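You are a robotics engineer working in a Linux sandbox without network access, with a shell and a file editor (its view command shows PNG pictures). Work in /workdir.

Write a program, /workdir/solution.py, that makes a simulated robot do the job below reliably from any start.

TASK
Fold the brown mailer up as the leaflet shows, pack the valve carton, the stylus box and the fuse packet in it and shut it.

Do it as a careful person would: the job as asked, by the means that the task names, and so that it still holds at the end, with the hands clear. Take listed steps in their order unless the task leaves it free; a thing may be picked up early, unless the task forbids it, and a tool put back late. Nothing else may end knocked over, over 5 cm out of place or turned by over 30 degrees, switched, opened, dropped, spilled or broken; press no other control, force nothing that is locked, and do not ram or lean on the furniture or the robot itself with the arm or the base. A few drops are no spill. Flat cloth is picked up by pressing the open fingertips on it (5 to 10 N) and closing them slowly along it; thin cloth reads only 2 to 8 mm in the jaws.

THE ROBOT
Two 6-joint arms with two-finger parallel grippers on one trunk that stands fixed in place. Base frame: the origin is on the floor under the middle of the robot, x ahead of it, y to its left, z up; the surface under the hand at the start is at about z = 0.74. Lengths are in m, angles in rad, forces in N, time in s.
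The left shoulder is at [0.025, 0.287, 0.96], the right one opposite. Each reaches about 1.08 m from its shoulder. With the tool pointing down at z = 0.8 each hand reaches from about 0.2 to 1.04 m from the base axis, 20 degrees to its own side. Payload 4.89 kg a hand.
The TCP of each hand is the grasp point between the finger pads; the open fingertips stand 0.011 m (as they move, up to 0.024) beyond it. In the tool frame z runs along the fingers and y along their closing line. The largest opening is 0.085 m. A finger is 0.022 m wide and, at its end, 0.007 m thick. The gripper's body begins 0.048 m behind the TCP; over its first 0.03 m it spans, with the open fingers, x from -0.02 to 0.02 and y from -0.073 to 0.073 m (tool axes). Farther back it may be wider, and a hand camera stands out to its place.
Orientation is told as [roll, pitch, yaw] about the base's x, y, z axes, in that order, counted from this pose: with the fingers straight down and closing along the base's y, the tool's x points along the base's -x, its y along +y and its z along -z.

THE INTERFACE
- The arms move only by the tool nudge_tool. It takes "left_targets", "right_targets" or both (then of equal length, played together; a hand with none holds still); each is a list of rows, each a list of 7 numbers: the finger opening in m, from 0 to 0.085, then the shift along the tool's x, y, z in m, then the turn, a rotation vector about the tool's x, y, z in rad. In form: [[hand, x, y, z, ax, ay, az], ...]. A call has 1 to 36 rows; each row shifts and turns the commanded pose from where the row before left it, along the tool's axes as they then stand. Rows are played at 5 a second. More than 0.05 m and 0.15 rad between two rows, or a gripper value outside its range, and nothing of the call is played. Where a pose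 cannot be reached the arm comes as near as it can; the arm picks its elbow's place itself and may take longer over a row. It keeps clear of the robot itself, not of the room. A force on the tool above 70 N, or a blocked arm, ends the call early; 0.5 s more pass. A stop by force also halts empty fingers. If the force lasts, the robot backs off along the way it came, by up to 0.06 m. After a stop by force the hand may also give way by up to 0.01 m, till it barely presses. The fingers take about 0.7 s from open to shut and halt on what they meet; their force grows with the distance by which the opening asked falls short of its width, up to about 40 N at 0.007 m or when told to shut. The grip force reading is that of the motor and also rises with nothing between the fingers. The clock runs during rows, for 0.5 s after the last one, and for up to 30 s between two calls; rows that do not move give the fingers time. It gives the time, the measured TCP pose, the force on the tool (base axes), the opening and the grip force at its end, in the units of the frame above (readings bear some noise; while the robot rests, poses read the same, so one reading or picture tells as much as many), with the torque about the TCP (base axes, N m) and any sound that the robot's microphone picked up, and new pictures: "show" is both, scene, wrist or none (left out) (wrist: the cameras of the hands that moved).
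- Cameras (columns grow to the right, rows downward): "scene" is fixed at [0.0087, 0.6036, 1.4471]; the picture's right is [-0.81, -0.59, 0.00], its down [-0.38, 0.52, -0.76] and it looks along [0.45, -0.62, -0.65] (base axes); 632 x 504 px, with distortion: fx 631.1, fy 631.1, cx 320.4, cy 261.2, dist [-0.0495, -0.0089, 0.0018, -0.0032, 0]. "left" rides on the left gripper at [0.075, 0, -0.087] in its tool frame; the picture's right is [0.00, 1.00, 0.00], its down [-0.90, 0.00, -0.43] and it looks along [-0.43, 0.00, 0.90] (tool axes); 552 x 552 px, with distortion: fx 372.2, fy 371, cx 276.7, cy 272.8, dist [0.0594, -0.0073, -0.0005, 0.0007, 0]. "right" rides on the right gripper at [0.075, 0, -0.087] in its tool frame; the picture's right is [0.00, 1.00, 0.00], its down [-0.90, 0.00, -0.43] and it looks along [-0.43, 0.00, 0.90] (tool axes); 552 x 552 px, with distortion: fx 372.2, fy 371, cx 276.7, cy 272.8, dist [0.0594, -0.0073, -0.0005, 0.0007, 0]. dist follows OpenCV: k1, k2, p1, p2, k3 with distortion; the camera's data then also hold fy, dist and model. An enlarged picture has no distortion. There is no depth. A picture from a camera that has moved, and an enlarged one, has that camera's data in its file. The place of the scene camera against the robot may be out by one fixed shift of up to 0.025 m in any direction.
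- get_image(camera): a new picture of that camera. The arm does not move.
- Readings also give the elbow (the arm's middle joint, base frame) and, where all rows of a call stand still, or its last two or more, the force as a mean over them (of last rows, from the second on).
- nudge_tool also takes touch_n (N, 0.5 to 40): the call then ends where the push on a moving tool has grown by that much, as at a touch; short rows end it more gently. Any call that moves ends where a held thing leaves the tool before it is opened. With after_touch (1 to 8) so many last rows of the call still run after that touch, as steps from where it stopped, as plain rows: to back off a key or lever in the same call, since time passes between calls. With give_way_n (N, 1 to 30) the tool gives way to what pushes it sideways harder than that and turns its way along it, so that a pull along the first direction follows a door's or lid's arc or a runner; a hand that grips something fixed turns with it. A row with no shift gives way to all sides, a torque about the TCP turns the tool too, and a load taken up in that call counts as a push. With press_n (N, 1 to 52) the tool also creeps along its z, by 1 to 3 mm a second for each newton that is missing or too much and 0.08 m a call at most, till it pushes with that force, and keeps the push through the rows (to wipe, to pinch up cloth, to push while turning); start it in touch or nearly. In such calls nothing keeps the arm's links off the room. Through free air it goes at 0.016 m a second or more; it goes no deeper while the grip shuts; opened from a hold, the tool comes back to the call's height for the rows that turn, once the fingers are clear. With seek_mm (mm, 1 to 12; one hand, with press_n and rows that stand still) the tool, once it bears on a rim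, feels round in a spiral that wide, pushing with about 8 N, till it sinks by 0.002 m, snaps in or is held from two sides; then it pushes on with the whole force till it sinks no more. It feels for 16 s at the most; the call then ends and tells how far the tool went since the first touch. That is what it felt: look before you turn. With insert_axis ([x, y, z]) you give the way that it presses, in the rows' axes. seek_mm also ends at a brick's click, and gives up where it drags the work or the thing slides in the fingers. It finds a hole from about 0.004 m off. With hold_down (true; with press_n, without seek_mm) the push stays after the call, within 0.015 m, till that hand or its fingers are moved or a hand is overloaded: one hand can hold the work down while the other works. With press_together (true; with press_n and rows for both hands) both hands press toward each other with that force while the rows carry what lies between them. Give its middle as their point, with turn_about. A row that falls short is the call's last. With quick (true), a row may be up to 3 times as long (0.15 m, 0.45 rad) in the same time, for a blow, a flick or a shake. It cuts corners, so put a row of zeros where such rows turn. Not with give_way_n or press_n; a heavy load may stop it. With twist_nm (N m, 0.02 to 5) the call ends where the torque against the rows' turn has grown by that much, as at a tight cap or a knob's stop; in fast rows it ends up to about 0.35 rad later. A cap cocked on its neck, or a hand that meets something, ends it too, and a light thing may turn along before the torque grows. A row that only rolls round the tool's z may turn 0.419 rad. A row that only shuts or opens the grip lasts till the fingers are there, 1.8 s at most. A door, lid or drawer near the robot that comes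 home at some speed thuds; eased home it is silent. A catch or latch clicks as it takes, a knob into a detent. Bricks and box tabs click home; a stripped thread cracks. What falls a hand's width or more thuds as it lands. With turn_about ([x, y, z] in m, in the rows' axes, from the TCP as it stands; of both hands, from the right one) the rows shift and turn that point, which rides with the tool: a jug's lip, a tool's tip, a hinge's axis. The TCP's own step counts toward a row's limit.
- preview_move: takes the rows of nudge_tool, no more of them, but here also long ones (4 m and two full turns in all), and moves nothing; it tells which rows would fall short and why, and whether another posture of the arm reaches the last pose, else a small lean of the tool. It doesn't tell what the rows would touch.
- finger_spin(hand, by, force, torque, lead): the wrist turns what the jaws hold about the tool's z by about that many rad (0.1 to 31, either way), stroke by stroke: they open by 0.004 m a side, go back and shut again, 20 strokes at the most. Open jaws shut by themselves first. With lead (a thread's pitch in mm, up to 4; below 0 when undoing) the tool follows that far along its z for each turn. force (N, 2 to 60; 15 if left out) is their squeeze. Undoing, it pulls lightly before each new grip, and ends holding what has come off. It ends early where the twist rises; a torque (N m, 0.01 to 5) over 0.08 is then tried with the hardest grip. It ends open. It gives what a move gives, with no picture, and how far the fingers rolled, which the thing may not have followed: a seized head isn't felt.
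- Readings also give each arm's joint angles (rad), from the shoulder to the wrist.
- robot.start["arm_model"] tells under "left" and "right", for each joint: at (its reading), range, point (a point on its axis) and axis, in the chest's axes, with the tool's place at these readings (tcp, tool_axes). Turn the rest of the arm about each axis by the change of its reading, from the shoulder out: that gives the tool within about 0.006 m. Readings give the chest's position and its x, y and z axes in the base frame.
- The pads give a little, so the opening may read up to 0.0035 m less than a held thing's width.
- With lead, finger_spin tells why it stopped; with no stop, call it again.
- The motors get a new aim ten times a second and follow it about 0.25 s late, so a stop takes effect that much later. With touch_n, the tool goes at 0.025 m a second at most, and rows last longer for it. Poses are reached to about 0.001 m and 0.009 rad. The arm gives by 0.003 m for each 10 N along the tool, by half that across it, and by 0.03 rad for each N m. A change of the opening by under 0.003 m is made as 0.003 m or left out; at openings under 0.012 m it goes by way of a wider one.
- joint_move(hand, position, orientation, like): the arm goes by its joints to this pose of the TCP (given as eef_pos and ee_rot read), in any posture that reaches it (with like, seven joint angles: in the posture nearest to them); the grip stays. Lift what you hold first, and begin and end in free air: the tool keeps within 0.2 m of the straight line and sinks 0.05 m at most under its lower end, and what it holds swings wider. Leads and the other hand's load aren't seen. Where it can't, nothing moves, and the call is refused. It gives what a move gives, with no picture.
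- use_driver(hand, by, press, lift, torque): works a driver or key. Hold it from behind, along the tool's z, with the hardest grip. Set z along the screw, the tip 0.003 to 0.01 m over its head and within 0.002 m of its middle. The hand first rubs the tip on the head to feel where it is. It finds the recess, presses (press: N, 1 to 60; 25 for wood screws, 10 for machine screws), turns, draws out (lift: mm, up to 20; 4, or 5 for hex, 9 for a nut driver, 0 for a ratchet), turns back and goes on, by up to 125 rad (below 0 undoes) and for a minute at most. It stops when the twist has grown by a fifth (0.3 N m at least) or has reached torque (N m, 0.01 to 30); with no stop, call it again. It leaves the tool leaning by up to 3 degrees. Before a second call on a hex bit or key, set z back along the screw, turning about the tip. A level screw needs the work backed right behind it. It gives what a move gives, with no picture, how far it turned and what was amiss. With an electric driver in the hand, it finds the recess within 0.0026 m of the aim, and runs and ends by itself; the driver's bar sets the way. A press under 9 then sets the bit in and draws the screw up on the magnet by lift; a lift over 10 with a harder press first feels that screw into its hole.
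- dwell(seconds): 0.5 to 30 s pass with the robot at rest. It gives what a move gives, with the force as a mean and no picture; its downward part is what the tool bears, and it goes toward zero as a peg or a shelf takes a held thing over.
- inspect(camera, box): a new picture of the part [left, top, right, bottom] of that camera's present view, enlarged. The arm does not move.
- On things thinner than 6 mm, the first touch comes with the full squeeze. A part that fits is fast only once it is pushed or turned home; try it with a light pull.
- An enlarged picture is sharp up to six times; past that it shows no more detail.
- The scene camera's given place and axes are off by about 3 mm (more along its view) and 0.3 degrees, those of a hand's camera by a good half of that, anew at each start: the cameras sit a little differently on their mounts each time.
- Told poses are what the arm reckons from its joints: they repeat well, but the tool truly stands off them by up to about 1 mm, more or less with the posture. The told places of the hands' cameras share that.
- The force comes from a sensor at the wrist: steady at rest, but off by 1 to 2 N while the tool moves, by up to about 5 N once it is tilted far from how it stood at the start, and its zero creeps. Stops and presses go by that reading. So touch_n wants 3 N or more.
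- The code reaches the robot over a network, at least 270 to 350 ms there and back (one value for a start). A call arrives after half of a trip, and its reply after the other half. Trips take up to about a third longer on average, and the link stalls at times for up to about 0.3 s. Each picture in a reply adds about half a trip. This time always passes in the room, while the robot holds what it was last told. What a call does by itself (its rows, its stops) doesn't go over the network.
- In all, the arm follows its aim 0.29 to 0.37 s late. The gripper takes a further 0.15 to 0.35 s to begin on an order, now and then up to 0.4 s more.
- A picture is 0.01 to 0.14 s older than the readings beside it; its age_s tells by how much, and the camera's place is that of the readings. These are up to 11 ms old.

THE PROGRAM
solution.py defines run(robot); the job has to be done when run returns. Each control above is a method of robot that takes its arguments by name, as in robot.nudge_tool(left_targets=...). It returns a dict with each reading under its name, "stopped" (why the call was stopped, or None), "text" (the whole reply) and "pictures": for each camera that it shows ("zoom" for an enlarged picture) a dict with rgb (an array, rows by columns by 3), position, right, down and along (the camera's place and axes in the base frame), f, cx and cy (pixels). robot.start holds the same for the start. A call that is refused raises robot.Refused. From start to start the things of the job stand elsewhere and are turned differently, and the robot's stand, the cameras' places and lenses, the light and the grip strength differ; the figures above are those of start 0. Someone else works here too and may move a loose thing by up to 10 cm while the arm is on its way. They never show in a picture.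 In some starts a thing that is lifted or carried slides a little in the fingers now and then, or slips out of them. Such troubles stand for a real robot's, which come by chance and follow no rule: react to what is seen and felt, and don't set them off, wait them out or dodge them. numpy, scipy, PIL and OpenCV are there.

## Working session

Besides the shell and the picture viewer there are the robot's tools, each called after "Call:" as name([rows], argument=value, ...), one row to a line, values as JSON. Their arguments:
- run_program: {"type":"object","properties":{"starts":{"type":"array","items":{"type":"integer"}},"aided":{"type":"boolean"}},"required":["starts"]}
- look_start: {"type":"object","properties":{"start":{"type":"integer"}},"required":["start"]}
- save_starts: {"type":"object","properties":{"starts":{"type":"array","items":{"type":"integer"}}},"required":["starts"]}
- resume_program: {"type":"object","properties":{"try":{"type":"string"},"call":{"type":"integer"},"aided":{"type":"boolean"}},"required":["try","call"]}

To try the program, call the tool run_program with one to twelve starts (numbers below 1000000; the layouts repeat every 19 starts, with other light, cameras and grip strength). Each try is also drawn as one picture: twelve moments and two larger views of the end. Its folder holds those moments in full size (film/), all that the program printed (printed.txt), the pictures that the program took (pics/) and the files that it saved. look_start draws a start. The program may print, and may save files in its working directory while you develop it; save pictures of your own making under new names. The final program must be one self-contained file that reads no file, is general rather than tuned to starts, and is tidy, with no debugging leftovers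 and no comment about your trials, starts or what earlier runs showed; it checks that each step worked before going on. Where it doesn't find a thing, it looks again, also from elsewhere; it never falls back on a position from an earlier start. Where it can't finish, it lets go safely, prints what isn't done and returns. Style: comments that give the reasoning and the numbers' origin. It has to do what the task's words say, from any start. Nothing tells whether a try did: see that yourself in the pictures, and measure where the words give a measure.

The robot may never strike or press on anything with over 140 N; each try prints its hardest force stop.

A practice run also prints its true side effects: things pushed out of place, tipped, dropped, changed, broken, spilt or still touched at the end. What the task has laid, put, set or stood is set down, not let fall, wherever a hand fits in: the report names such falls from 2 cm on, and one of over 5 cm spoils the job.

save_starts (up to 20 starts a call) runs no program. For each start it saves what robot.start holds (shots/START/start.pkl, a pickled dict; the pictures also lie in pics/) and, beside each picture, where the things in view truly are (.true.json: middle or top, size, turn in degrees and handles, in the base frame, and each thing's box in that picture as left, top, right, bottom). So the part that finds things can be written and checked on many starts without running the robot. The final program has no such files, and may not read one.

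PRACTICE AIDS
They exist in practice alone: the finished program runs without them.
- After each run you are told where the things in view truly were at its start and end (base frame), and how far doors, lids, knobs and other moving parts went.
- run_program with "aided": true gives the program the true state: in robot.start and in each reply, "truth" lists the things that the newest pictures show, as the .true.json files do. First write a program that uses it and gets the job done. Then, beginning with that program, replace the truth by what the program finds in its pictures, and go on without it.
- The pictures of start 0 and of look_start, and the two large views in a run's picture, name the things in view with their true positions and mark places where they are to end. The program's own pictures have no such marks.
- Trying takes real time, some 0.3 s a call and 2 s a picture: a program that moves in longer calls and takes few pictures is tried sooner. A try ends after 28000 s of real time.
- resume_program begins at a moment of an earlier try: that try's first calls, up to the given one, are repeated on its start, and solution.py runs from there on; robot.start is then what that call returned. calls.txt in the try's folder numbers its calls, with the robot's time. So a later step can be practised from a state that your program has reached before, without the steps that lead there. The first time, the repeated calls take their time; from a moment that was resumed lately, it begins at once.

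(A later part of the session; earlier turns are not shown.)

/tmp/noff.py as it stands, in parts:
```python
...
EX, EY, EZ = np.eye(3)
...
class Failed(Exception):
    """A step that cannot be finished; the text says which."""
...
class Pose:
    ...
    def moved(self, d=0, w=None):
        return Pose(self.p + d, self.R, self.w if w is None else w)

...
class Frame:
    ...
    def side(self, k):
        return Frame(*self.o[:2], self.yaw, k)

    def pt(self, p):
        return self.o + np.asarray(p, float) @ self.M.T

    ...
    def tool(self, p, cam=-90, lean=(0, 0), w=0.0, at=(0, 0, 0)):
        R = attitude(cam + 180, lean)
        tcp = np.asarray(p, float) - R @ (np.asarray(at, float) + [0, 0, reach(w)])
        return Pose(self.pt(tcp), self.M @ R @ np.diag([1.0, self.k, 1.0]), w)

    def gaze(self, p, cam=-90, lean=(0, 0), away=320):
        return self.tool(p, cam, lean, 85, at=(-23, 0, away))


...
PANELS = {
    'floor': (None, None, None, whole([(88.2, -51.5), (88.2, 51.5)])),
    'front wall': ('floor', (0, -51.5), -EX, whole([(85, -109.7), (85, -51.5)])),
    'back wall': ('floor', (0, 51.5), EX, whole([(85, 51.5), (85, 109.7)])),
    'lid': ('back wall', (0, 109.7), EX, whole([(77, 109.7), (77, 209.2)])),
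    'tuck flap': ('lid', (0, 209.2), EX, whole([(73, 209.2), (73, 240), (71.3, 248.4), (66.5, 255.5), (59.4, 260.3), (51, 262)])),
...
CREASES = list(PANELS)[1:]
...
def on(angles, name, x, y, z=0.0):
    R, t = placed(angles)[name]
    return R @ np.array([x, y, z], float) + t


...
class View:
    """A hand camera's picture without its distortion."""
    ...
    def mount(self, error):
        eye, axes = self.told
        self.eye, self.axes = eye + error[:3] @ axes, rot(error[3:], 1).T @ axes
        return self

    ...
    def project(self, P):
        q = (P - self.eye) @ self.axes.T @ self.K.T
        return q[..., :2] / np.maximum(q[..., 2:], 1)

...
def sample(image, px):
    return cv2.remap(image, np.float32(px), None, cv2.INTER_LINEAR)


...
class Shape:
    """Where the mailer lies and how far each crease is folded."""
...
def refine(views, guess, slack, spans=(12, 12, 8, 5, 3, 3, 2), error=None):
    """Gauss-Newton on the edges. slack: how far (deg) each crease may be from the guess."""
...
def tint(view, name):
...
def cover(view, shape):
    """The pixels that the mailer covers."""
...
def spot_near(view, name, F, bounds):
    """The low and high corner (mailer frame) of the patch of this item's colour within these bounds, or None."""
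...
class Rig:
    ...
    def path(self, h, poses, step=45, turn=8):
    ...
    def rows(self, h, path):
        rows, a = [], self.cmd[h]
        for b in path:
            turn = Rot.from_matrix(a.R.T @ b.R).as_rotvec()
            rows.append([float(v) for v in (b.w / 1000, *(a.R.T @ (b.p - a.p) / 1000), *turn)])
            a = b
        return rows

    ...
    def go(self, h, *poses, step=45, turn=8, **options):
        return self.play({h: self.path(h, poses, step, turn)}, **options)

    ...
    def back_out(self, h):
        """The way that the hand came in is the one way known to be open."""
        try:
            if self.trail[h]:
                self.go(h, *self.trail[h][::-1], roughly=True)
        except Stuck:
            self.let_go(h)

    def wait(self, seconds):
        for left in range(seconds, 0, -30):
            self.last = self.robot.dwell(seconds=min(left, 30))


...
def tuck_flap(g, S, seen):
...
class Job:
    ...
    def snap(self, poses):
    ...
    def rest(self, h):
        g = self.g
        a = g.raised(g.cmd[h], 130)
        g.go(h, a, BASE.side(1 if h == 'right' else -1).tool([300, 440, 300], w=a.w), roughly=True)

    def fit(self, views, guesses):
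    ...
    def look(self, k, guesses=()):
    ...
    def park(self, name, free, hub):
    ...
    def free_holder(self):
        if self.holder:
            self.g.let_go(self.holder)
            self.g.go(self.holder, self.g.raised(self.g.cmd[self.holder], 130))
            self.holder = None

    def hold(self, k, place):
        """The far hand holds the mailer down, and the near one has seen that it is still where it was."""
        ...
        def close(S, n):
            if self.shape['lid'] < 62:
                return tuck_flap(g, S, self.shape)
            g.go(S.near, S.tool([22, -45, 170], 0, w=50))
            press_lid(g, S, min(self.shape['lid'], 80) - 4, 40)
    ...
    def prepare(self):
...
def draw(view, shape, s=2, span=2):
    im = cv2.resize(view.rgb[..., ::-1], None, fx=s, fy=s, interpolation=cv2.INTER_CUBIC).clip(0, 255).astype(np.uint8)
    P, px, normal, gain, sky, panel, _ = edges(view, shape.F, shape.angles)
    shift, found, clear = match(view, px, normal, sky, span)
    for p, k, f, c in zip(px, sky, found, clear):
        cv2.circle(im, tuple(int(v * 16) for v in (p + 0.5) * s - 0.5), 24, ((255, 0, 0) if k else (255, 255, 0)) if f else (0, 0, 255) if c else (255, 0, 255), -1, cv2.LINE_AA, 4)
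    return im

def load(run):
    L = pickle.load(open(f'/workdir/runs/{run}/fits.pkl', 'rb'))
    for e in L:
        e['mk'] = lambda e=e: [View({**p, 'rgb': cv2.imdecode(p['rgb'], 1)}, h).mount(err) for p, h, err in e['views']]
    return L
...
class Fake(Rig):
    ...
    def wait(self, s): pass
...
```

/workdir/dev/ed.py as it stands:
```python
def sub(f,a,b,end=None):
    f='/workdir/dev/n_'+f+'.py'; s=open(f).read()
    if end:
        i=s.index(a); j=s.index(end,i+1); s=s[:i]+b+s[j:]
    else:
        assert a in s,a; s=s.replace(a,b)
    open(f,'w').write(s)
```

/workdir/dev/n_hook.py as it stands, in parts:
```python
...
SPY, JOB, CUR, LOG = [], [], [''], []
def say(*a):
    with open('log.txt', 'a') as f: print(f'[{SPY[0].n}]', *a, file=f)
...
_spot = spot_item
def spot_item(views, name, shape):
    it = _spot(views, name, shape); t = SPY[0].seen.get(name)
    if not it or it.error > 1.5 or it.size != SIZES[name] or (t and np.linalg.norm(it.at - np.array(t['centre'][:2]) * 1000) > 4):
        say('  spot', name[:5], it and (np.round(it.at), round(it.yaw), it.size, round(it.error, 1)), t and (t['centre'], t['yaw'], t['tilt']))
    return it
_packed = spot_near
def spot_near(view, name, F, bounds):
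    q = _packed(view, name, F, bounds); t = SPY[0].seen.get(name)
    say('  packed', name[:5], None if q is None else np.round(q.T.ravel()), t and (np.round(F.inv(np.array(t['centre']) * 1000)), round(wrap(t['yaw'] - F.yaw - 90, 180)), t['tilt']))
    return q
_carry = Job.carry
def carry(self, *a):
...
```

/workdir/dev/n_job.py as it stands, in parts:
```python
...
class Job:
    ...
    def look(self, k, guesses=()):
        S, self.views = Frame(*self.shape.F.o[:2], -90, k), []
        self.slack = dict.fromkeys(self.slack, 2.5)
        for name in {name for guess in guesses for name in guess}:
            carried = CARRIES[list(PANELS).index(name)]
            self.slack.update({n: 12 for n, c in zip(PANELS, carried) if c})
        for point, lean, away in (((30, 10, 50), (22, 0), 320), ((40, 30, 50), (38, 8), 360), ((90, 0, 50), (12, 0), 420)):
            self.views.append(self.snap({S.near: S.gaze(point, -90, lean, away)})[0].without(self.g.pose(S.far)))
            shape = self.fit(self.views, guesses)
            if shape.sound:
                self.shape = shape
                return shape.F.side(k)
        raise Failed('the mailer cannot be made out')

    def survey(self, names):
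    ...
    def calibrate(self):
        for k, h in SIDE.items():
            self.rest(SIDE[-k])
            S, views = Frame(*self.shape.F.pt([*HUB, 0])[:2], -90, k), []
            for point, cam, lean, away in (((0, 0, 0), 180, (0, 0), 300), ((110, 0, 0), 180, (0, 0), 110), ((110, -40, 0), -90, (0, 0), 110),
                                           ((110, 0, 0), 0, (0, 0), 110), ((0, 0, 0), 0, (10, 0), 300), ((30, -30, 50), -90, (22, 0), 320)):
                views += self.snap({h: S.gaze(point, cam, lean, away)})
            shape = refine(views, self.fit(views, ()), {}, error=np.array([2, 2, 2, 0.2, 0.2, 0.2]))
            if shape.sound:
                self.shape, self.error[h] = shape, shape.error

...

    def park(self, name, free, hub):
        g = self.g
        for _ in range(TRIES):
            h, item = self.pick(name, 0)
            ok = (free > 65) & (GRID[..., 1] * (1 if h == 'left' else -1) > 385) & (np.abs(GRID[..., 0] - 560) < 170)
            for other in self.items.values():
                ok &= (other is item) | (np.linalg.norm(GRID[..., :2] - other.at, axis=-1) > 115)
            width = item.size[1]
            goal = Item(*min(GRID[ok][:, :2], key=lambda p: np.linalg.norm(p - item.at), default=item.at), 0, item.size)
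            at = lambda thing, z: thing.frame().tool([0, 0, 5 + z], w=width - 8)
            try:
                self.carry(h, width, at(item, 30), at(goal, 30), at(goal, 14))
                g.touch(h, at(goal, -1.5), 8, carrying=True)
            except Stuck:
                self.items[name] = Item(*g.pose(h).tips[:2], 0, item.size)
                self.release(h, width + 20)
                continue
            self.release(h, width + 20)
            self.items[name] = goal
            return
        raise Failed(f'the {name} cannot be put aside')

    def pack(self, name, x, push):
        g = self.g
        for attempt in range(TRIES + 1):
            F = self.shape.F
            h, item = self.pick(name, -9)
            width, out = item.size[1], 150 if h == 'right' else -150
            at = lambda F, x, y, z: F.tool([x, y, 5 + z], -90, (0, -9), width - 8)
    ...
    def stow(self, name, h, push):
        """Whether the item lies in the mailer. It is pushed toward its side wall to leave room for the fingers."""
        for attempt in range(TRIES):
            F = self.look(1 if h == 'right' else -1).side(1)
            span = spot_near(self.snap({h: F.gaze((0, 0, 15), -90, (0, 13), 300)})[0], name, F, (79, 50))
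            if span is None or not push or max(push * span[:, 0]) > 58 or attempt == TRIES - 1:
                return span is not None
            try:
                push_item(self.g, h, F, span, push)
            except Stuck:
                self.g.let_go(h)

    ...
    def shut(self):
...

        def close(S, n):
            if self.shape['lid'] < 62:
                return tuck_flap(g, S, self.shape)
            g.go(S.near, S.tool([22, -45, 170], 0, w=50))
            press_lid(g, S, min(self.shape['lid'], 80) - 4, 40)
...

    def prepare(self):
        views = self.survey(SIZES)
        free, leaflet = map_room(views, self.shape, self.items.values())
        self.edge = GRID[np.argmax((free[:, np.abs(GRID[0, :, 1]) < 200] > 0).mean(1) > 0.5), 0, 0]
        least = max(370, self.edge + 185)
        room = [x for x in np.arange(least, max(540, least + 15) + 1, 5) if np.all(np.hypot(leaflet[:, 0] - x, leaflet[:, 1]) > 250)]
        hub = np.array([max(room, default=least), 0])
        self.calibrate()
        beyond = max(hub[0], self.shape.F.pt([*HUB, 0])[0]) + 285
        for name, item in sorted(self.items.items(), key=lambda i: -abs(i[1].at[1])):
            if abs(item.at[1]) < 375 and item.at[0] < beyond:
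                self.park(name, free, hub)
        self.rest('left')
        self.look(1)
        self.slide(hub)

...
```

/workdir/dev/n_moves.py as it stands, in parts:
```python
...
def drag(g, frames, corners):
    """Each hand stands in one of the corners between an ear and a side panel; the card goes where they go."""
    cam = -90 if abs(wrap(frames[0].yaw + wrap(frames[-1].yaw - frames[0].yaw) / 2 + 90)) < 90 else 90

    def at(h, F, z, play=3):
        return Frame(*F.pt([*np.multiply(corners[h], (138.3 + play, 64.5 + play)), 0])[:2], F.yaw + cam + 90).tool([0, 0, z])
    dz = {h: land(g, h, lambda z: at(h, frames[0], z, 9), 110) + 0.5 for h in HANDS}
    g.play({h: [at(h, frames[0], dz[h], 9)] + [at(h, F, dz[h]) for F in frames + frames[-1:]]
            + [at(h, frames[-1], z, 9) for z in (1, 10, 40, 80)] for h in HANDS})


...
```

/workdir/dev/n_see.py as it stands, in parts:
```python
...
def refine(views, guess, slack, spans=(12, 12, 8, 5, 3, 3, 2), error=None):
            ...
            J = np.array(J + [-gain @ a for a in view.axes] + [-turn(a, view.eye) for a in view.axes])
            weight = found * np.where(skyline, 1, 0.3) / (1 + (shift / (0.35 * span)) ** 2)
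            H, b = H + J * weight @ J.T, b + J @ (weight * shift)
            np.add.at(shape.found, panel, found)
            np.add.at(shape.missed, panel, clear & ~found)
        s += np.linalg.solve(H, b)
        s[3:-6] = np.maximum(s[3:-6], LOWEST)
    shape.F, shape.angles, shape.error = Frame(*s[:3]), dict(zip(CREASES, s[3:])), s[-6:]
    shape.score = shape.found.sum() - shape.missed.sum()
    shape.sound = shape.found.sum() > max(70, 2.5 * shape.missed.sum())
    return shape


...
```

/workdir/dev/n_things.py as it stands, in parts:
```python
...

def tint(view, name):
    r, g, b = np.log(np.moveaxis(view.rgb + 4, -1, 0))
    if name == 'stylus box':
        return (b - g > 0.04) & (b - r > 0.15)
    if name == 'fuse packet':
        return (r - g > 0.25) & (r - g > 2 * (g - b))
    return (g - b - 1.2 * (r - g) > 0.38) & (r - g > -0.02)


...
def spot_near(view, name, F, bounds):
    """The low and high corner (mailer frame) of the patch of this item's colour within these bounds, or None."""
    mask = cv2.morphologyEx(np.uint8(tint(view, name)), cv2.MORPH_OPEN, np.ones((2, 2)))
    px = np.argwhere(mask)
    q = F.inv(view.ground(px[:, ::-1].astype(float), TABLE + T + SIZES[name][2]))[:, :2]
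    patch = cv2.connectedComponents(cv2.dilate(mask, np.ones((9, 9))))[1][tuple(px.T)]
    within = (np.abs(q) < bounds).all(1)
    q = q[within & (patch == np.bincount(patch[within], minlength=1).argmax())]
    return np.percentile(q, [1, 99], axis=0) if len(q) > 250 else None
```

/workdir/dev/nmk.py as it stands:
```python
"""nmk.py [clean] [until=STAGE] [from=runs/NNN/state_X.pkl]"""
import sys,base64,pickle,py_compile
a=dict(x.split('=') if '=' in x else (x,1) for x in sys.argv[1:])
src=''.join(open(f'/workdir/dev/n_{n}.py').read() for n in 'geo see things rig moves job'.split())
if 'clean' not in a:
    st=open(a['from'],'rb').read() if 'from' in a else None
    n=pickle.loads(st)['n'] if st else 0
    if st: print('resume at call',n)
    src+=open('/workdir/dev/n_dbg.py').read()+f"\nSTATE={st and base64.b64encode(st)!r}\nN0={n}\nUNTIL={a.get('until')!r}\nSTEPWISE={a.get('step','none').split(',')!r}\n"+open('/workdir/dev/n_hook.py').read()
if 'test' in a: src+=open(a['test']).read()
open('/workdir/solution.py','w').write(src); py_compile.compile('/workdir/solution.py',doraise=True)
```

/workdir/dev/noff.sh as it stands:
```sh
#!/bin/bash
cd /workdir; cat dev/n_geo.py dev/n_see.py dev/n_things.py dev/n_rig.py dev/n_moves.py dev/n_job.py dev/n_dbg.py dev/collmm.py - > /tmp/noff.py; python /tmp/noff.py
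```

```bash
cd /workdir; for f in runs/05[67]_*/stop_*.txt; do echo "## $f"; grep -E "stopped|ft_force|eef_pos|ee_rot|moment" $f | cut -c1-330; done; for r in 057_start51:57 057_start53:57 056_start46:101 057_start47:108; do d=${r%:*}; n=${r#*:}; echo $d; grep -E "^\[($((n-4))|$((n-3))|$((n-2))|$((n-1))|$n|$((n+1)))\]" runs/$d/trace.txt | cut -c1-160; done
```

```text
## runs/056_start46/stop_101.txt
left_eef_pos: [0.3958, 0.1428, 0.7636]
left_ee_rot: [-0.003, 0.0, -0.016]
left_ft_force: [0.1, -0.3, 0.7]
left_moment: [0.04, 0.02, -0.01]
right_eef_pos: [0.3918, -0.1404, 0.7637]
right_ee_rot: [-0.003, 0.002, -0.01]
right_ft_force: [-0.4, -0.7, 0.9]
right_moment: [0.1, 0.01, 0.01]
stopped in row 17 (right hand): the force on the tool passed its limit at 70 N (the readings are from after the stop); the commanded pose is now the measured one
## runs/057_start47/stop_108.txt
left_eef_pos: [0.5865, 0.0362, 0.7678]
left_ee_rot: [0.009, -0.662, -1.602]
left_ft_force: [-1.9, 4.1, 2.9]
left_moment: [-0.39, -0.1, 0.17]
right_eef_pos: [0.4864, 0.0232, 0.7637]
right_ee_rot: [0.091, -0.025, -0.03]
right_ft_force: [-0.6, -0.8, 2.4]
right_moment: [-0.01, -0.01, 0.03]
stopped in row 6 (left hand): the force on the tool passed its limit at 70 N (the readings are from after the stop); the commanded pose is now the measured one
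## runs/057_start51/stop_57.txt
left_eef_pos: [0.5939, 0.1289, 0.765]
left_ee_rot: [0.0, 0.002, -0.27]
left_ft_force: [0.2, 0.4, -0.5]
left_moment: [-0.04, 0.03, 0.0]
right_eef_pos: [0.3869, -0.107, 0.7664]
right_ee_rot: [-0.002, 0.0, -0.274]
right_ft_force: [-2.8, -0.5, 4.2]
right_moment: [0.0, -0.07, -0.01]
stopped in row 11 (right hand): the force on the tool passed its limit at 70 N (the readings are from after the stop); the commanded pose is now the measured one
## runs/057_start53/stop_57.txt
left_eef_pos: [0.3045, 0.1638, 0.7668]
left_ee_rot: [0.002, 0.0, -0.257]
left_ft_force: [-1.6, 1.0, 1.8]
left_moment: [-0.13, -0.02, -0.01]
right_eef_pos: [0.3633, -0.1441, 0.7647]
right_ee_rot: [0.0, 0.0, -0.26]
right_ft_force: [0.5, -0.3, 0.1]
right_moment: [0.04, 0.1, -0.01]
stopped in row 11 (left hand): the force on the tool passed its limit at 70 N (the readings are from after the stop); the commanded pose is now the measured one
057_start51
[53] drag l [-147.3, 73.6, 52.4] F[0 0 0] w0  |+0.6,+2.4,-0.0
[54] drag l [-147.4, 73.3, 23.9] F[ 0 -1  1] w0  |+0.6,+2.4,-0.0
[55] drag r [146.9, -73.5, 52.1] F[0 0 0] w0  |+0.6,+2.5,+0.0
[56] drag r [146.6, -72.9, 23.8] F[ 0 -1  0] w0  |+0.6,+2.5,+0.0
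[57] drag l [-181.8, 74.1, 25.0] F[0 0 0] w0  |+21.3,-2.2,+0.4
[58] drag l [-181.8, 74.2, 49.8] F[0 0 0] w0  |+21.3,-2.3,+0.4
057_start53
[53] drag l [-147.2, -74.9, 52.2] F[ 0 -1  0] w0  |+1.1,-0.6,+0.0
[54] drag l [-147.1, -74.1, 23.9] F[0 0 1] w0  |+1.1,-0.6,+0.0
[55] drag r [147.9, 72.1, 51.9] F[0 0 0] w0  |+1.1,-0.6,+0.1
[56] drag r [147.4, 72.5, 24.2] F[0 0 0] w0  |+1.1,-0.6,+0.1
[57] drag l [-115.0, -45.0, 26.8] F[-1 -2  2] w0  |-17.0,-13.2,-0.4
[58] drag l [-115.1, -45.0, 51.3] F[0 0 0] w0  |-17.0,-13.2,-0.4
056_start46
[97] drag l [-147  -73   51] F[0 0 1] w0 Lbe=-14 b=88 |-1.3,+1.4,+0.3
[98] drag l [-147  -73   24] F[1 0 1] w0 Lbe=-14 b=88 |-1.3,+1.4,+0.3
[99] drag r [148 -74  51] F[0 0 0] w0 Lbe=-14 Rbe=-14 |-1.2,+1.3,+0.3
[100] drag r [148 -73  24] F[0 0 1] w0 Lbe=-14 Rbe=-14 |-1.2,+1.3,+0.3
[101] drag l [-140   33   24] F[0 0 1] w0 Lbe=-14 Rbe=-14 |+0.8,-98.4,+0.6
[102] drag l [-140   33   49] F[0 0 0] w0 Lbe=-14 Rbe=-14 |+0.8,-98.4,+0.6
057_start47
[104] land r [155.9, -8.4, 356.2] F[ 0  0 -1] w85 Lbe=-13 b=88 |+2.9,+1.0,+0.1
[105] prise_front r [110.4, -120.2, 173.3] F[0 1 0] w0 Lbe=-13 b=88 |+2.9,+1.1,+0.1
[106] prise_front r [-20.3, -128.4, 51.4] F[0 0 0] w0 Lbe=-13 b=88 |+2.9,+0.9,+0.2
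[107] prise_front r [-19.8, -129.0, 23.8] F[-1  0  0] w0 Lbe=-13 b=88 |+2.9,+0.7,+0.1
[108] prise_front r [-20.2, -119.2, 23.7] F[ 1 -1  2] w0 Lbe=-13 b=87 |+3.2,-1.7,-0.1
[109] prise_front r [153.8, -8.9, 356.9] F[ 0  0 -1] w85 Lbe=-13 b=87 |+2.9,-3.6,-0.0
```

```bash
cd /workdir; ls runs/057_start51 | head -30; grep -rl -i "hardest" runs/05* 2>/dev/null | head; cat runs/057_start51/stop_57.txt; sed -n 55,60p runs/057_start51/calls.txt | cut -c1-400
```

```text
calls.txt
film
film.png
fits.pkl
log.txt
pics
printed.txt
solution.py
state_ears.pkl
state_fill.pkl
state_move_out.pkl
state_raise_back.pkl
state_raise_front.pkl
state_shut.pkl
state_sides.pkl
stop_57.txt
trace.txt
runs/050_start21/stop_105.txt
runs/053_start4/stop_96.txt
runs/056_start46/stop_101.txt
runs/057_start47/stop_108.txt
runs/057_start51/stop_57.txt
runs/057_start53/stop_57.txt
time_s: 165.0
left_eef_pos: [0.5939, 0.1289, 0.765]
left_ee_rot: [0.0, 0.002, -0.27]
left_ft_force: [0.2, 0.4, -0.5]
left_moment: [-0.04, 0.03, 0.0]
left_width: 0.0
left_finger_force: 20.9
left_joint angles: [0.278, 0.609, 0.0, 1.84, 2.447, 1.571, 0.007]
left_elbow: [0.2919, 0.3471, 1.3081]
right_eef_pos: [0.3869, -0.107, 0.7664]
right_ee_rot: [-0.002, 0.0, -0.274]
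right_ft_force: [-2.8, -0.5, 4.2]
right_moment: [0.0, -0.07, -0.01]
right_width: 0.0
right_finger_force: 18.6
right_joint angles: [0.463, 0.367, 0.0, 2.297, 2.662, 1.571, 0.737]
right_elbow: [0.1931, -0.3459, 1.357]
left joints allow a turn about the tool's z of: [2.967, -2.967]
right joints allow a turn about the tool's z of: [2.269, -3.665]
chest position: [-0.0001, 0.0001, 0.96]
chest axes: [[1.0, -0.0001, 0.0002], [0.0001, 1.0, 0.0], [-0.0002, 0.0, 1.0]]
stops so far: 1, the hardest at 70 N
stopped in row 11 (right hand): the force on the tool passed its limit at 70 N (the readings are from after the stop); the commanded pose is now the measured one55 157.8 s nudge_tool
56 162.1 s nudge_tool
57 165.0 s nudge_tool
58 167.0 s nudge_tool
59 169.0 s nudge_tool
60 171.9 s nudge_tool
```

```bash
cd /workdir; grep -h "hardest" runs/05*/stop_*.txt; cp -r dev dev_bak6; cat > /tmp/e.py <<'E'
import sys; sys.path.insert(0,'/workdir/dev')
from ed import sub
sub('moves',"at(h, frames[0], z, 9), 110) + 0.5","at(h, frames[0], z, 9), 110) + 1.2")
# score
sub('see',"""    shape.score = shape.found.sum() - shape.missed.sum()
    shape.sound = shape.found.sum() > max(70, 2.5 * shape.missed.sum())
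""","""    shape.score = (shape.found - shape.missed) @ [1 if slack.get(name, 0) > 5 else 0.2 for name in PANELS]
    shape.quality = shape.found.sum() / max(28, shape.missed.sum())
    shape.sound = shape.quality > 2.5
""")
sub('job',"""            if shape.sound:
                self.shape = shape
                return shape.F.side(k)
        raise Failed('the mailer cannot be made out')
""","""            if shape.sound or len(self.views) == 3 and shape.quality > 1.7:
                self.shape = shape
                return shape.F.side(k)
        raise Failed('the mailer cannot be made out')
""")
# tint
sub('things',"def tint(view, name):","def tint(view, name, yellow=0.38):")
sub('things',"1.2 * (r - g) > 0.38)","1.2 * (r - g) > yellow)")
sub('things',"def spot_near(view, name, F, bounds):","def spot_near(view, name, F, bounds, yellow=0.38):")
sub('things',"np.uint8(tint(view, name)), cv2.MORPH_OPEN, np.ones((2, 2))","np.uint8(tint(view, name, yellow)), cv2.MORPH_OPEN, np.ones((2, 2))")
sub('job',"name, F, (79, 50))","name, F, (79, 50), 0.25)")
sub('hook',"def spot_near(view, name, F, bounds):\n    q = _packed(view, name, F, bounds)","def spot_near(view, name, F, *a):\n    q = _packed(view, name, F, *a)")
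sub('job',"def park(self, name, free, hub):","def park(self, name, free):")
sub('job',"self.park(name, free, hub)","self.park(name, free)")
# flush check
sub('things',"def spot_item(views",'''def standing_out(view, shape):
    """The area (mm2) of card that joins the mailer but lies outside this shape's outline."""
    inside, card = cover(view, shape), np.uint8(view.kind[..., 0] > 0.5)
    labels = cv2.connectedComponents(card)[1]
    own = (labels == np.bincount(labels[inside & (card > 0)], minlength=1).argmax()) & (card > 0)
    return (own & ~inside).sum() * (np.linalg.norm(view.eye - shape.F.o) / view.K[0, 0]) ** 2


def spot_item(views''')
sub('job',"""        def close(S, n):
""","""        for _ in range(TRIES):
            self.hold(-1, 'rim')
            S, lid = self.shape.F.side(-1), self.shape['lid']
            try:
                if lid < 62:
                    tuck_flap(g, S, self.shape)
                else:
                    g.go(S.near, S.tool([22, -45, 170], 0, w=50))
                    press_lid(g, S, min(lid, 80) - 4, 40)
            except Stuck:
                g.back_out(S.near)
            if self.flush():
                return
            self.look(-1, [{'lid': a, 'tuck flap': b} for a, b in ((0, 55), (20, 60), (35, 62), (50, 62), (66, 100), (78, 96))])
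        raise Failed('the lid is not shut')

    def flush(self):
        self.free_holder()
        self.rest('right')
        S, views = self.shape.F.side(-1), []
        for lean in ((22, 0), (50, 0)):
            views += self.snap({S.near: S.gaze((0, 0, 40), -90 if lean[0] < 30 else 0, lean, 260)})
        box = refine(views, Shape(self.shape.F, dict.fromkeys(CREASES, 90)), {})
        return box.quality > 1.7 and max(standing_out(view, box) for view in views) < 100

""","    def prepare(self):")
sub('hook',"_carry = Job.carry","""_so = standing_out
def standing_out(view, shape):
    a = _so(view, shape); t = SPY[0].seen.get('brown mailer lid')
    say('  stands out', round(a), round(shape.found.sum()), round(shape.missed.sum()), t and t['now'])
    FLUSH.append((view.pic, view.hand, JOB[0].error[view.hand], (*JOB[0].shape.F.o[:2], JOB[0].shape.F.yaw), t and t['now'])); pickle.dump(FLUSH, open('flush.pkl', 'wb'))
    return a
FLUSH = []
_carry = Job.carry""")
E
python /tmp/e.py; cat > dev/t_flush.py <<'E'

_pl = press_lid
def press_lid(g, S, start, dwell=15):
    h, w = S.near, 50
    def at(lid, out=0):
        y = np.interp(lid - start, [0, 6, 14], [160, 175, 184])
        return S.tool(on({'back wall': 90, 'lid': lid}, 'lid', 22, y, -T / 2 - out), 0, (6, np.interp(lid, [67, 80], [-12, 3])), w, at=(0, -w / 2, 0))
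    end = ENDS.pop(0)
    g.go(h, *map(at, np.r_[np.arange(start, end, 3), end, end]), step=5)
    g.wait(5)
    g.go(h, at(end - 6), at(end - 6).moved(EZ * 60), step=8)
ENDS = [80, 84, 87, 90, 94]
TRIES = 5
_fl = Job.flush
def fl(self):
    _fl(self); return not ENDS
Job.flush = fl
E
python dev/nmk.py from=runs/057_start23/state_shut.pkl test=dev/t_flush.py
```

```text
stops so far: 1, the hardest at 70 N
stops so far: 1, the hardest at 70 N
stops so far: 1, the hardest at 70 N
stops so far: 1, the hardest at 70 N
stops so far: 1, the hardest at 70 N
stops so far: 1, the hardest at 70 N
resume at call 305
```

Call:
resume_program(try="057_start23", call=305, aided=true)

```text
start 23: the program ran to its end; ended at 1490 s after 113 calls; force stops 0; side effects: none; picture: runs/058_start23/film.png
truly, at the start (base frame, m): brown mailer middle [0.371, -0.028, 0.741], turned -90.0 degrees; valve carton middle [0.309, 0.236, 0.752], turned -150.0 degrees; brown mailer inside top [0.375, -0.028, 0.743], turned -90.0 degrees; stylus box middle [0.472, -0.216, 0.749], turned -80.0 degrees; fuse packet middle [0.468, -0.345, 0.748], turned -43.0 degrees; brown mailer left lid wing middle [0.531, 0.069, 0.741], turned to 0.0 degrees (shut 90.0, open 0.0); brown mailer tuck flap middle [0.605, -0.03, 0.741], turned to -0.0 degrees (shut 90.0, open 0.0); brown mailer left back ear middle [0.451, 0.079, 0.741], turned to 0.0 degrees (shut 90.0, open 0.0); brown mailer lid middle [0.53, -0.03, 0.741], turned to -0.0 degrees (shut 90.0, open 0.0); mailer leaflet middle [0.73, -0.149, 0.873], turned -93.0 degrees; brown mailer back wall middle [0.451, -0.029, 0.741], turned to -0.0 degrees (shut 90.0, open 0.0); brown mailer left inner wall middle [0.372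, 0.153, 0.741], turned to -0.0 degrees (shut 90.0, open 0.0); brown mailer left wall top middle [0.372, 0.122, 0.741], turned to -0.0 degrees (shut 90.0, open 0.0); brown mailer left outer wall middle [0.372, 0.089, 0.741], turned to -0.0 degrees (shut 90.0, open 0.0); brown mailer right lid wing middle [0.529, -0.128, 0.741], turned to 0.0 degrees (shut 90.0, open 0.0); brown mailer right back ear middle [0.449, -0.136, 0.741], turned to 0.0 degrees (shut 90.0, open 0.0)
truly, at the end (base frame, m): brown mailer middle [0.477, -0.002, 0.741], turned -87.0 degrees; brown mailer left wall top middle [0.473, 0.083, 0.799], turned to 93.1 degrees (shut 90.0, open 0.0); brown mailer right wall top middle [0.482, -0.087, 0.799], turned to 94.1 degrees (shut 90.0, open 0.0); brown mailer left outer wall middle [0.473, 0.087, 0.771], turned to 89.5 degrees (shut 90.0, open 0.0); brown mailer left lid wing middle [0.474, 0.075, 0.776], turned to 91.7 degrees (shut 90.0, open 0.0); brown mailer right outer wall middle [0.482, -0.09, 0.771], turned to 89.5 degrees (shut 90.0, open 0.0); brown mailer right lid wing middle [0.482, -0.078, 0.776], turned to 92.6 degrees (shut 90.0, open 0.0); brown mailer right inner wall middle [0.482, -0.083, 0.771], turned to 85.1 degrees (shut 90.0, open 0.0); brown mailer lid middle [0.478, -0.002, 0.797], turned to 91.5 degrees (shut 90.0, open 0.0); mailer leaflet middle [0.73, -0.149, 0.873], turned -93.0 degrees; brown mailer front wall middle [0.425, -0.004, 0.77], turned to 89.3 degrees (shut 90.0, open 0.0); brown mailer back wall middle [0.528, 0.001, 0.771], turned to 91.1 degrees (shut 90.0, open 0.0)
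truly, parts that move: brown mailer left lid wing turns from 90 (shut) to 0 (open) degrees: 0 at the start, -1.5 to 172 on the way, 91.7 at the end; brown mailer tuck flap turns from 90 (shut) to 0 (open) degrees: -0 at the start, -2.6 to 109.4 on the way, 88 at the end; brown mailer left back ear turns from 90 (shut) to 0 (open) degrees: 0 at the start, -41.4 to 145.6 on the way, 89.5 at the end; brown mailer lid turns from 90 (shut) to 0 (open) degrees: -0 at the start, -10.8 to 91.5 on the way, 91.5 at the end; brown mailer back wall turns from 90 (shut) to 0 (open) degrees: -0 at the start, -0 to 147.9 on the way, 91.1 at the end; brown mailer left inner wall turns from 90 (shut) to 0 (open) degrees: -0 at the start, -0 to 104 on the way, 86.2 at the end; brown mailer left wall top turns from 90 (shut) to 0 (open) degrees: -0 at the start, -1.1 to 97.1 on the way, 93.1 at the end; brown mailer left outer wall turns from 90 (shut) to 0 (open) degrees: -0 at the start, -0.1 to 90.5 on the way, 89.5 at the end
done 416
```

```bash
cd /workdir; tail -42 runs/058_start23/log.txt | cut -c1-150; cat > /tmp/t1.py <<'E'
L=pickle.load(open('/workdir/runs/058_start23/flush.pkl','rb')); rows=[]
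for a,b in zip(L[::2],L[1::2]):
    views=[View({**p,'rgb':cv2.imdecode(p['rgb'],1)},h).mount(err) for p,h,err,_,_ in (a,b)]
    box=refine(views,Shape(Frame(*a[3]),dict.fromkeys(CREASES,90)),{})
    ims=[]
    for v in views:
        im=draw(v,box,1); c=cv2.findContours(np.uint8(cover(v,box)),cv2.RETR_EXTERNAL,cv2.CHAIN_APPROX_NONE)[0]; cv2.drawContours(im,c,-1,(0,255,255),1); ims.append(im[20:380,100:460])
    rows.append(np.vstack(ims))
cv2.imwrite('/tmp/a.png',np.hstack(rows))
E
dev/noff.sh < /tmp/t1.py
```

```text
[305] == shut t=1089 edge=220 [473.  -2. -89.]
[306]             r err -0.5,+2.6,+0.3 264/40 Rtop=90(94) Rin=90(85)
[308] -           r err -0.7,+2.6,+0.0 282/39 Lin=90(86) Rtop=90(94)
[312] land        r err -0.6,+2.5,-0.1 264/39 Lin=90(86) Rtop=90(94)
[319] fold_flap   r err -0.9,+2.6,+0.0 317/35 tuck=56(54) Lin=90(85) Rtop=90(94)
[323] fold_wing   r err -0.4,+2.2,-0.1 347/36 Lin=90(85) Rw=93(93)
[326] -           l err +0.4,-1.3,-0.4 367/24 Lin=90(85) Rtop=90(94) Rin=90(85) moved 1,-4,0
[328] -           l err +0.1,-1.1,-0.3 352/32 Rtop=90(94) Rin=90(85)
[332] land        l err +0.0,-1.3,-0.3 331/26 Rtop=90(94) Rin=90(85)
[336] fold_wing   l err -0.5,-1.2,-0.1 374/34 Lw=95(92) Rtop=90(94) Rin=90(85)
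[340]   (left tool) ['left']
[348]   stands out 0 411 146 79.1
[348]   stands out 161 411 146 79.1
[349] tuck_flap   l err -0.5,-1.4,+0.1 253/14 lid=78(79) tuck=94(99) Lin=90(86) Rtop=90(94)
[350] -           l err -0.5,-1.9,+0.0 250/15 tuck=93(99) Lin=90(86) Rtop=90(94)
[352] -           l err -0.3,-1.7,-0.0 262/15 tuck=93(99) Rtop=90(94) Rin=90(85)
[356] land        l err -0.3,-1.3,+0.1 227/18 tuck=93(99) Rtop=90(94) Rin=90(85)
[365]   stands out 0 448 119 83.8
[365]   stands out 0 448 119 83.8
[366] -           l err -0.6,-1.8,+0.2 242/17 lid=77(84) tuck=94(95) Rtop=90(94)
[367] -           l err -0.5,-2.0,+0.1 245/14 lid=78(84) Rtop=90(94)
[369] -           l err -0.9,-1.5,+0.1 242/17 lid=78(84) Rtop=90(94) Rin=90(85)
[373] land        l err -1.1,-1.7,+0.3 195/55 Rtop=90(94) Rin=90(85)
[382]   stands out 0 445 106 86.4
[382]   stands out 0 445 106 86.4
[383] -           l err -0.6,-2.1,-0.0 213/19 lid=79(86) tuck=93(93) Rtop=90(94)
[384] -           l err -0.7,-2.2,+0.0 237/14 lid=79(86) Rtop=90(94)
[386] -           l err -0.6,-1.9,+0.4 219/39 lid=78(86) Rtop=90(94) Rin=90(85)
[390] land        l err -0.7,-1.6,+0.3 188/40 f=89(89) Rtop=90(94) Rin=90(85)
[399]   stands out 0 519 31 90.4
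[399]   stands out 0 519 31 90.4
[400] -           l err -1.0,-1.3,+0.3 254/18 lid=79(90) tuck=93(89) Rtop=90(94)
[401] -           l err -1.0,-1.5,+0.1 258/18 lid=79(90) tuck=94(89) Rtop=90(94)
[403] -           l err -0.8,-1.7,+0.3 238/19 lid=79(90) tuck=94(89) Rtop=90(94) Rin=90(85) Rw=98(93)
[407] land        l err -0.9,-1.2,+0.2 192/38 lid=81(90) tuck=94(89) Rtop=90(94) Rin=90(85) Rw=98(93)
[416]   stands out 0 514 41 91.5
[416]   stands out 0 514 41 91.5
[416] DONE
```

View /tmp/a.png

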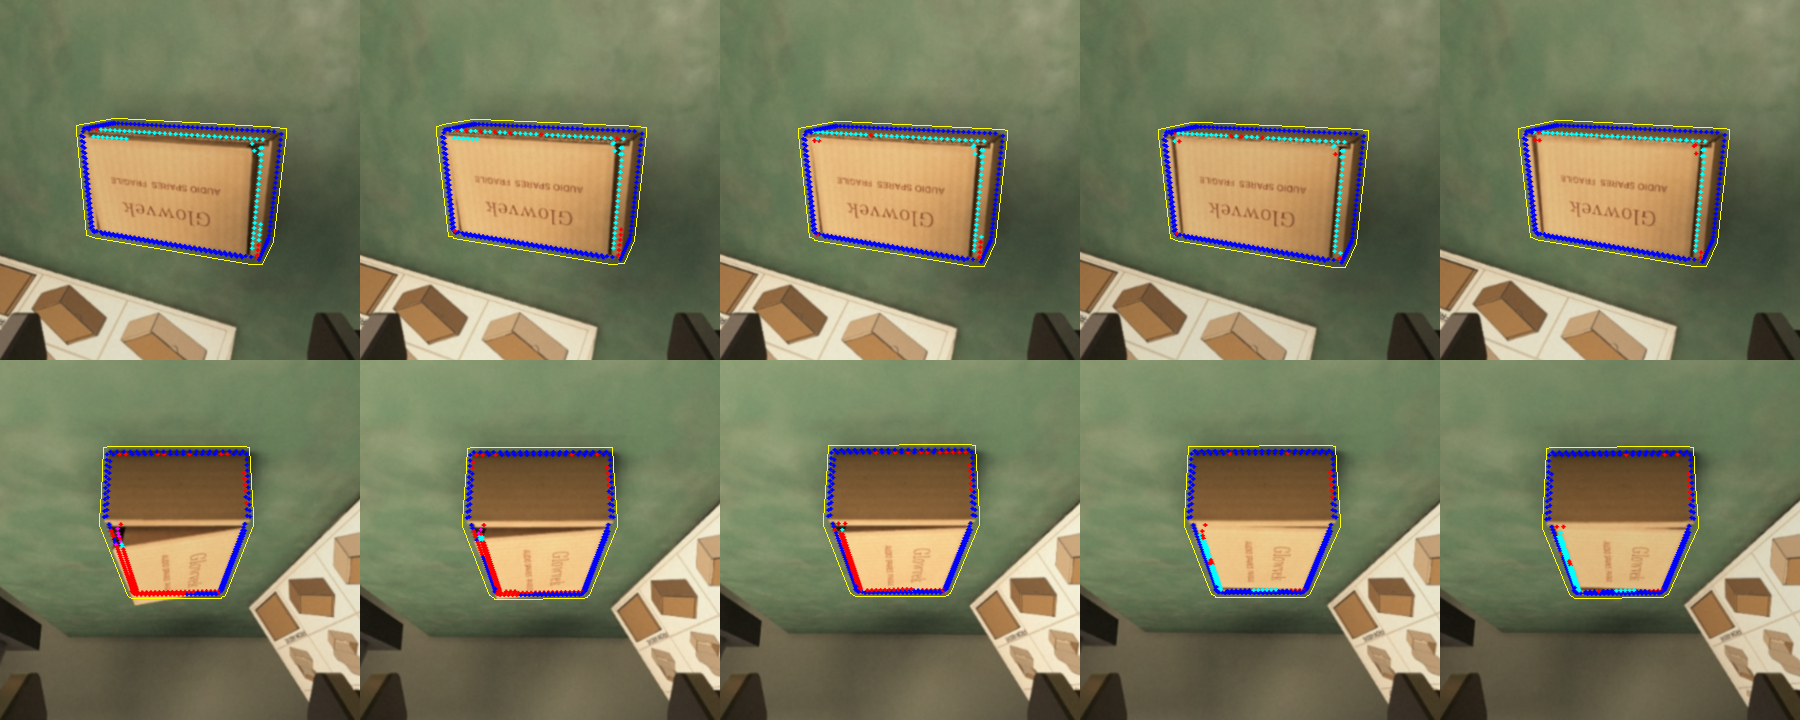

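```bash
cd /workdir; cat > /tmp/t1.py <<'E'
def lid_lines(view, S):
    out={}
    for t in range(60,96):
        a={'back wall':90,'lid':t}
        top,wing=(S.pt([on(a,'lid',x,y,z) for y in range(165,205,2)]) for x,z in ((72,-T/2),(77+T/2,2.5)))
        top,wing=(sample(view.rgb,view.project(P)[None])[0].sum(1) for P in (top,wing))
        out[t]=np.median(np.log(top/wing))
    return out
L=pickle.load(open('/workdir/runs/058_start23/flush.pkl','rb')); rows=[]
print('     ',' '.join(f'{t:4d}' for t in range(60,96)))
for a,b in zip(L[::2],L[1::2]):
    views=[View({**p,'rgb':cv2.imdecode(p['rgb'],1)},h).mount(err) for p,h,err,_,_ in (a,b)]
    box=refine(views,Shape(Frame(*a[3]),dict.fromkeys(CREASES,90)),{})
    print(a[4],' '.join(f'{v*100:4.0f}' for v in lid_lines(views[1],box.F.side(-1)).values()))
E
dev/noff.sh < /tmp/t1.py
```

```text
        60   61   62   63   64   65   66   67   68   69   70   71   72   73   74   75   76   77   78   79   80   81   82   83   84   85   86   87   88   89   90   91   92   93   94   95
79.1   -0   -1   -0   -0   -0    0   -0   -1   -1   -1   -1   -1   -1   -1   -1   -1    2    8   34   70   80   78   76   63   35   23   33   40   21  -49  -79  -90  -95  -69   -1   50
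83.8   -1   -1   -1   -1   -0    0    0    0   -0    0   -1   -1   -1   -1   -1   -1   -1   -1   -0   -0    0    4   18   60   91   98  105   98   31  -63  -90  -98  -89  -44   28   64
86.4   -0   -1   -1   -1   -1   -0   -1   -0    0    0    0    0   -0   -1   -1   -1   -1   -1   -1   -1   -1   -1   -0    3   12   48   95  109   78   11  -27  -64  -76  -38   31   66
90.4   -2   -1   -1   -0   -0    0   -0   -0   -0   -1   -1   -0    0    0    0    0   -0   -0   -1   -1   -1   -1   -1   -1   -1   -1   -1    1    4    5    4    7   20   48   65   67
91.5   -1   -1   -1   -0   -0   -0   -0   -1   -1   -0   -0   -0   -0    0    0    0   -0   -0   -1   -1   -2   -1   -1   -1   -1   -1   -1   -0    2    3    3    6   25   52   66   68
```

```bash
cd /workdir; cat > /tmp/e.py <<'E'
import sys; sys.path.insert(0,'/workdir/dev')
from ed import sub
sub('things',"def spot_item(views",'''def lid_step(view, S, lid):
    """The contrast across the line where a lid at this angle would have its edge, lit top against shaded wing."""
    angles = {'back wall': 90, 'lid': lid}
    top, wing = (sample(view.rgb, view.project(S.pt([[on(angles, 'lid', x, y, z) for y in range(165, 205, 2)]]))).sum(-1) + 1
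                 for x, z in ((72, -T / 2), (77 + T / 2, 2.5)))
    return abs(np.median(np.log(top / wing)))


def spot_item(views''')
sub('job',"""        S, views = self.shape.F.side(-1), []
""","""        S = self.shape.F.side(-1)
        high, low = (self.snap({S.near: S.gaze((0, 0, 40), cam, (lean, 0), 260)})[0] for cam, lean in ((-90, 22), (0, 50)))
        box = refine([high, low], Shape(self.shape.F, dict.fromkeys(CREASES, 90)), {})
        return (box.quality > 1.7 and standing_out(high, box) < 200
                and max(lid_step(low, box.F.side(-1), lid) for lid in range(60, 87)) < 0.25)

""","    def prepare(self):")
sub('hook',"_so = standing_out","""_so = standing_out
def standing_out(view, shape):
    a = _so(view, shape); say('  stands out', round(a), round(shape.found.sum()), round(shape.missed.sum())); return a
_ls = lid_step
def lid_step(view, S, lid):
    if lid == 60: t = SPY[0].seen.get('brown mailer lid'); say('  lid steps', [round(100 * _ls(view, S, a)) for a in range(82, 95)], t and t['now'])
    return _ls(view, S, lid)
_refine = refine
def refine(*a, **k):
    s = _refine(*a, **k)
    if 'error' in k: say('  calib', round(s.found.sum()), round(s.missed.sum()), np.round(s.error, 1))
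    return s
""","_carry = Job.carry")
sub('job',"shape = refine(views, self.fit(views, ()), {}, error","shape = refine(views, self.fit(views[-1:], ()), {}, error")
E
python /tmp/e.py; python dev/nmk.py
```

```text
(no output)
```

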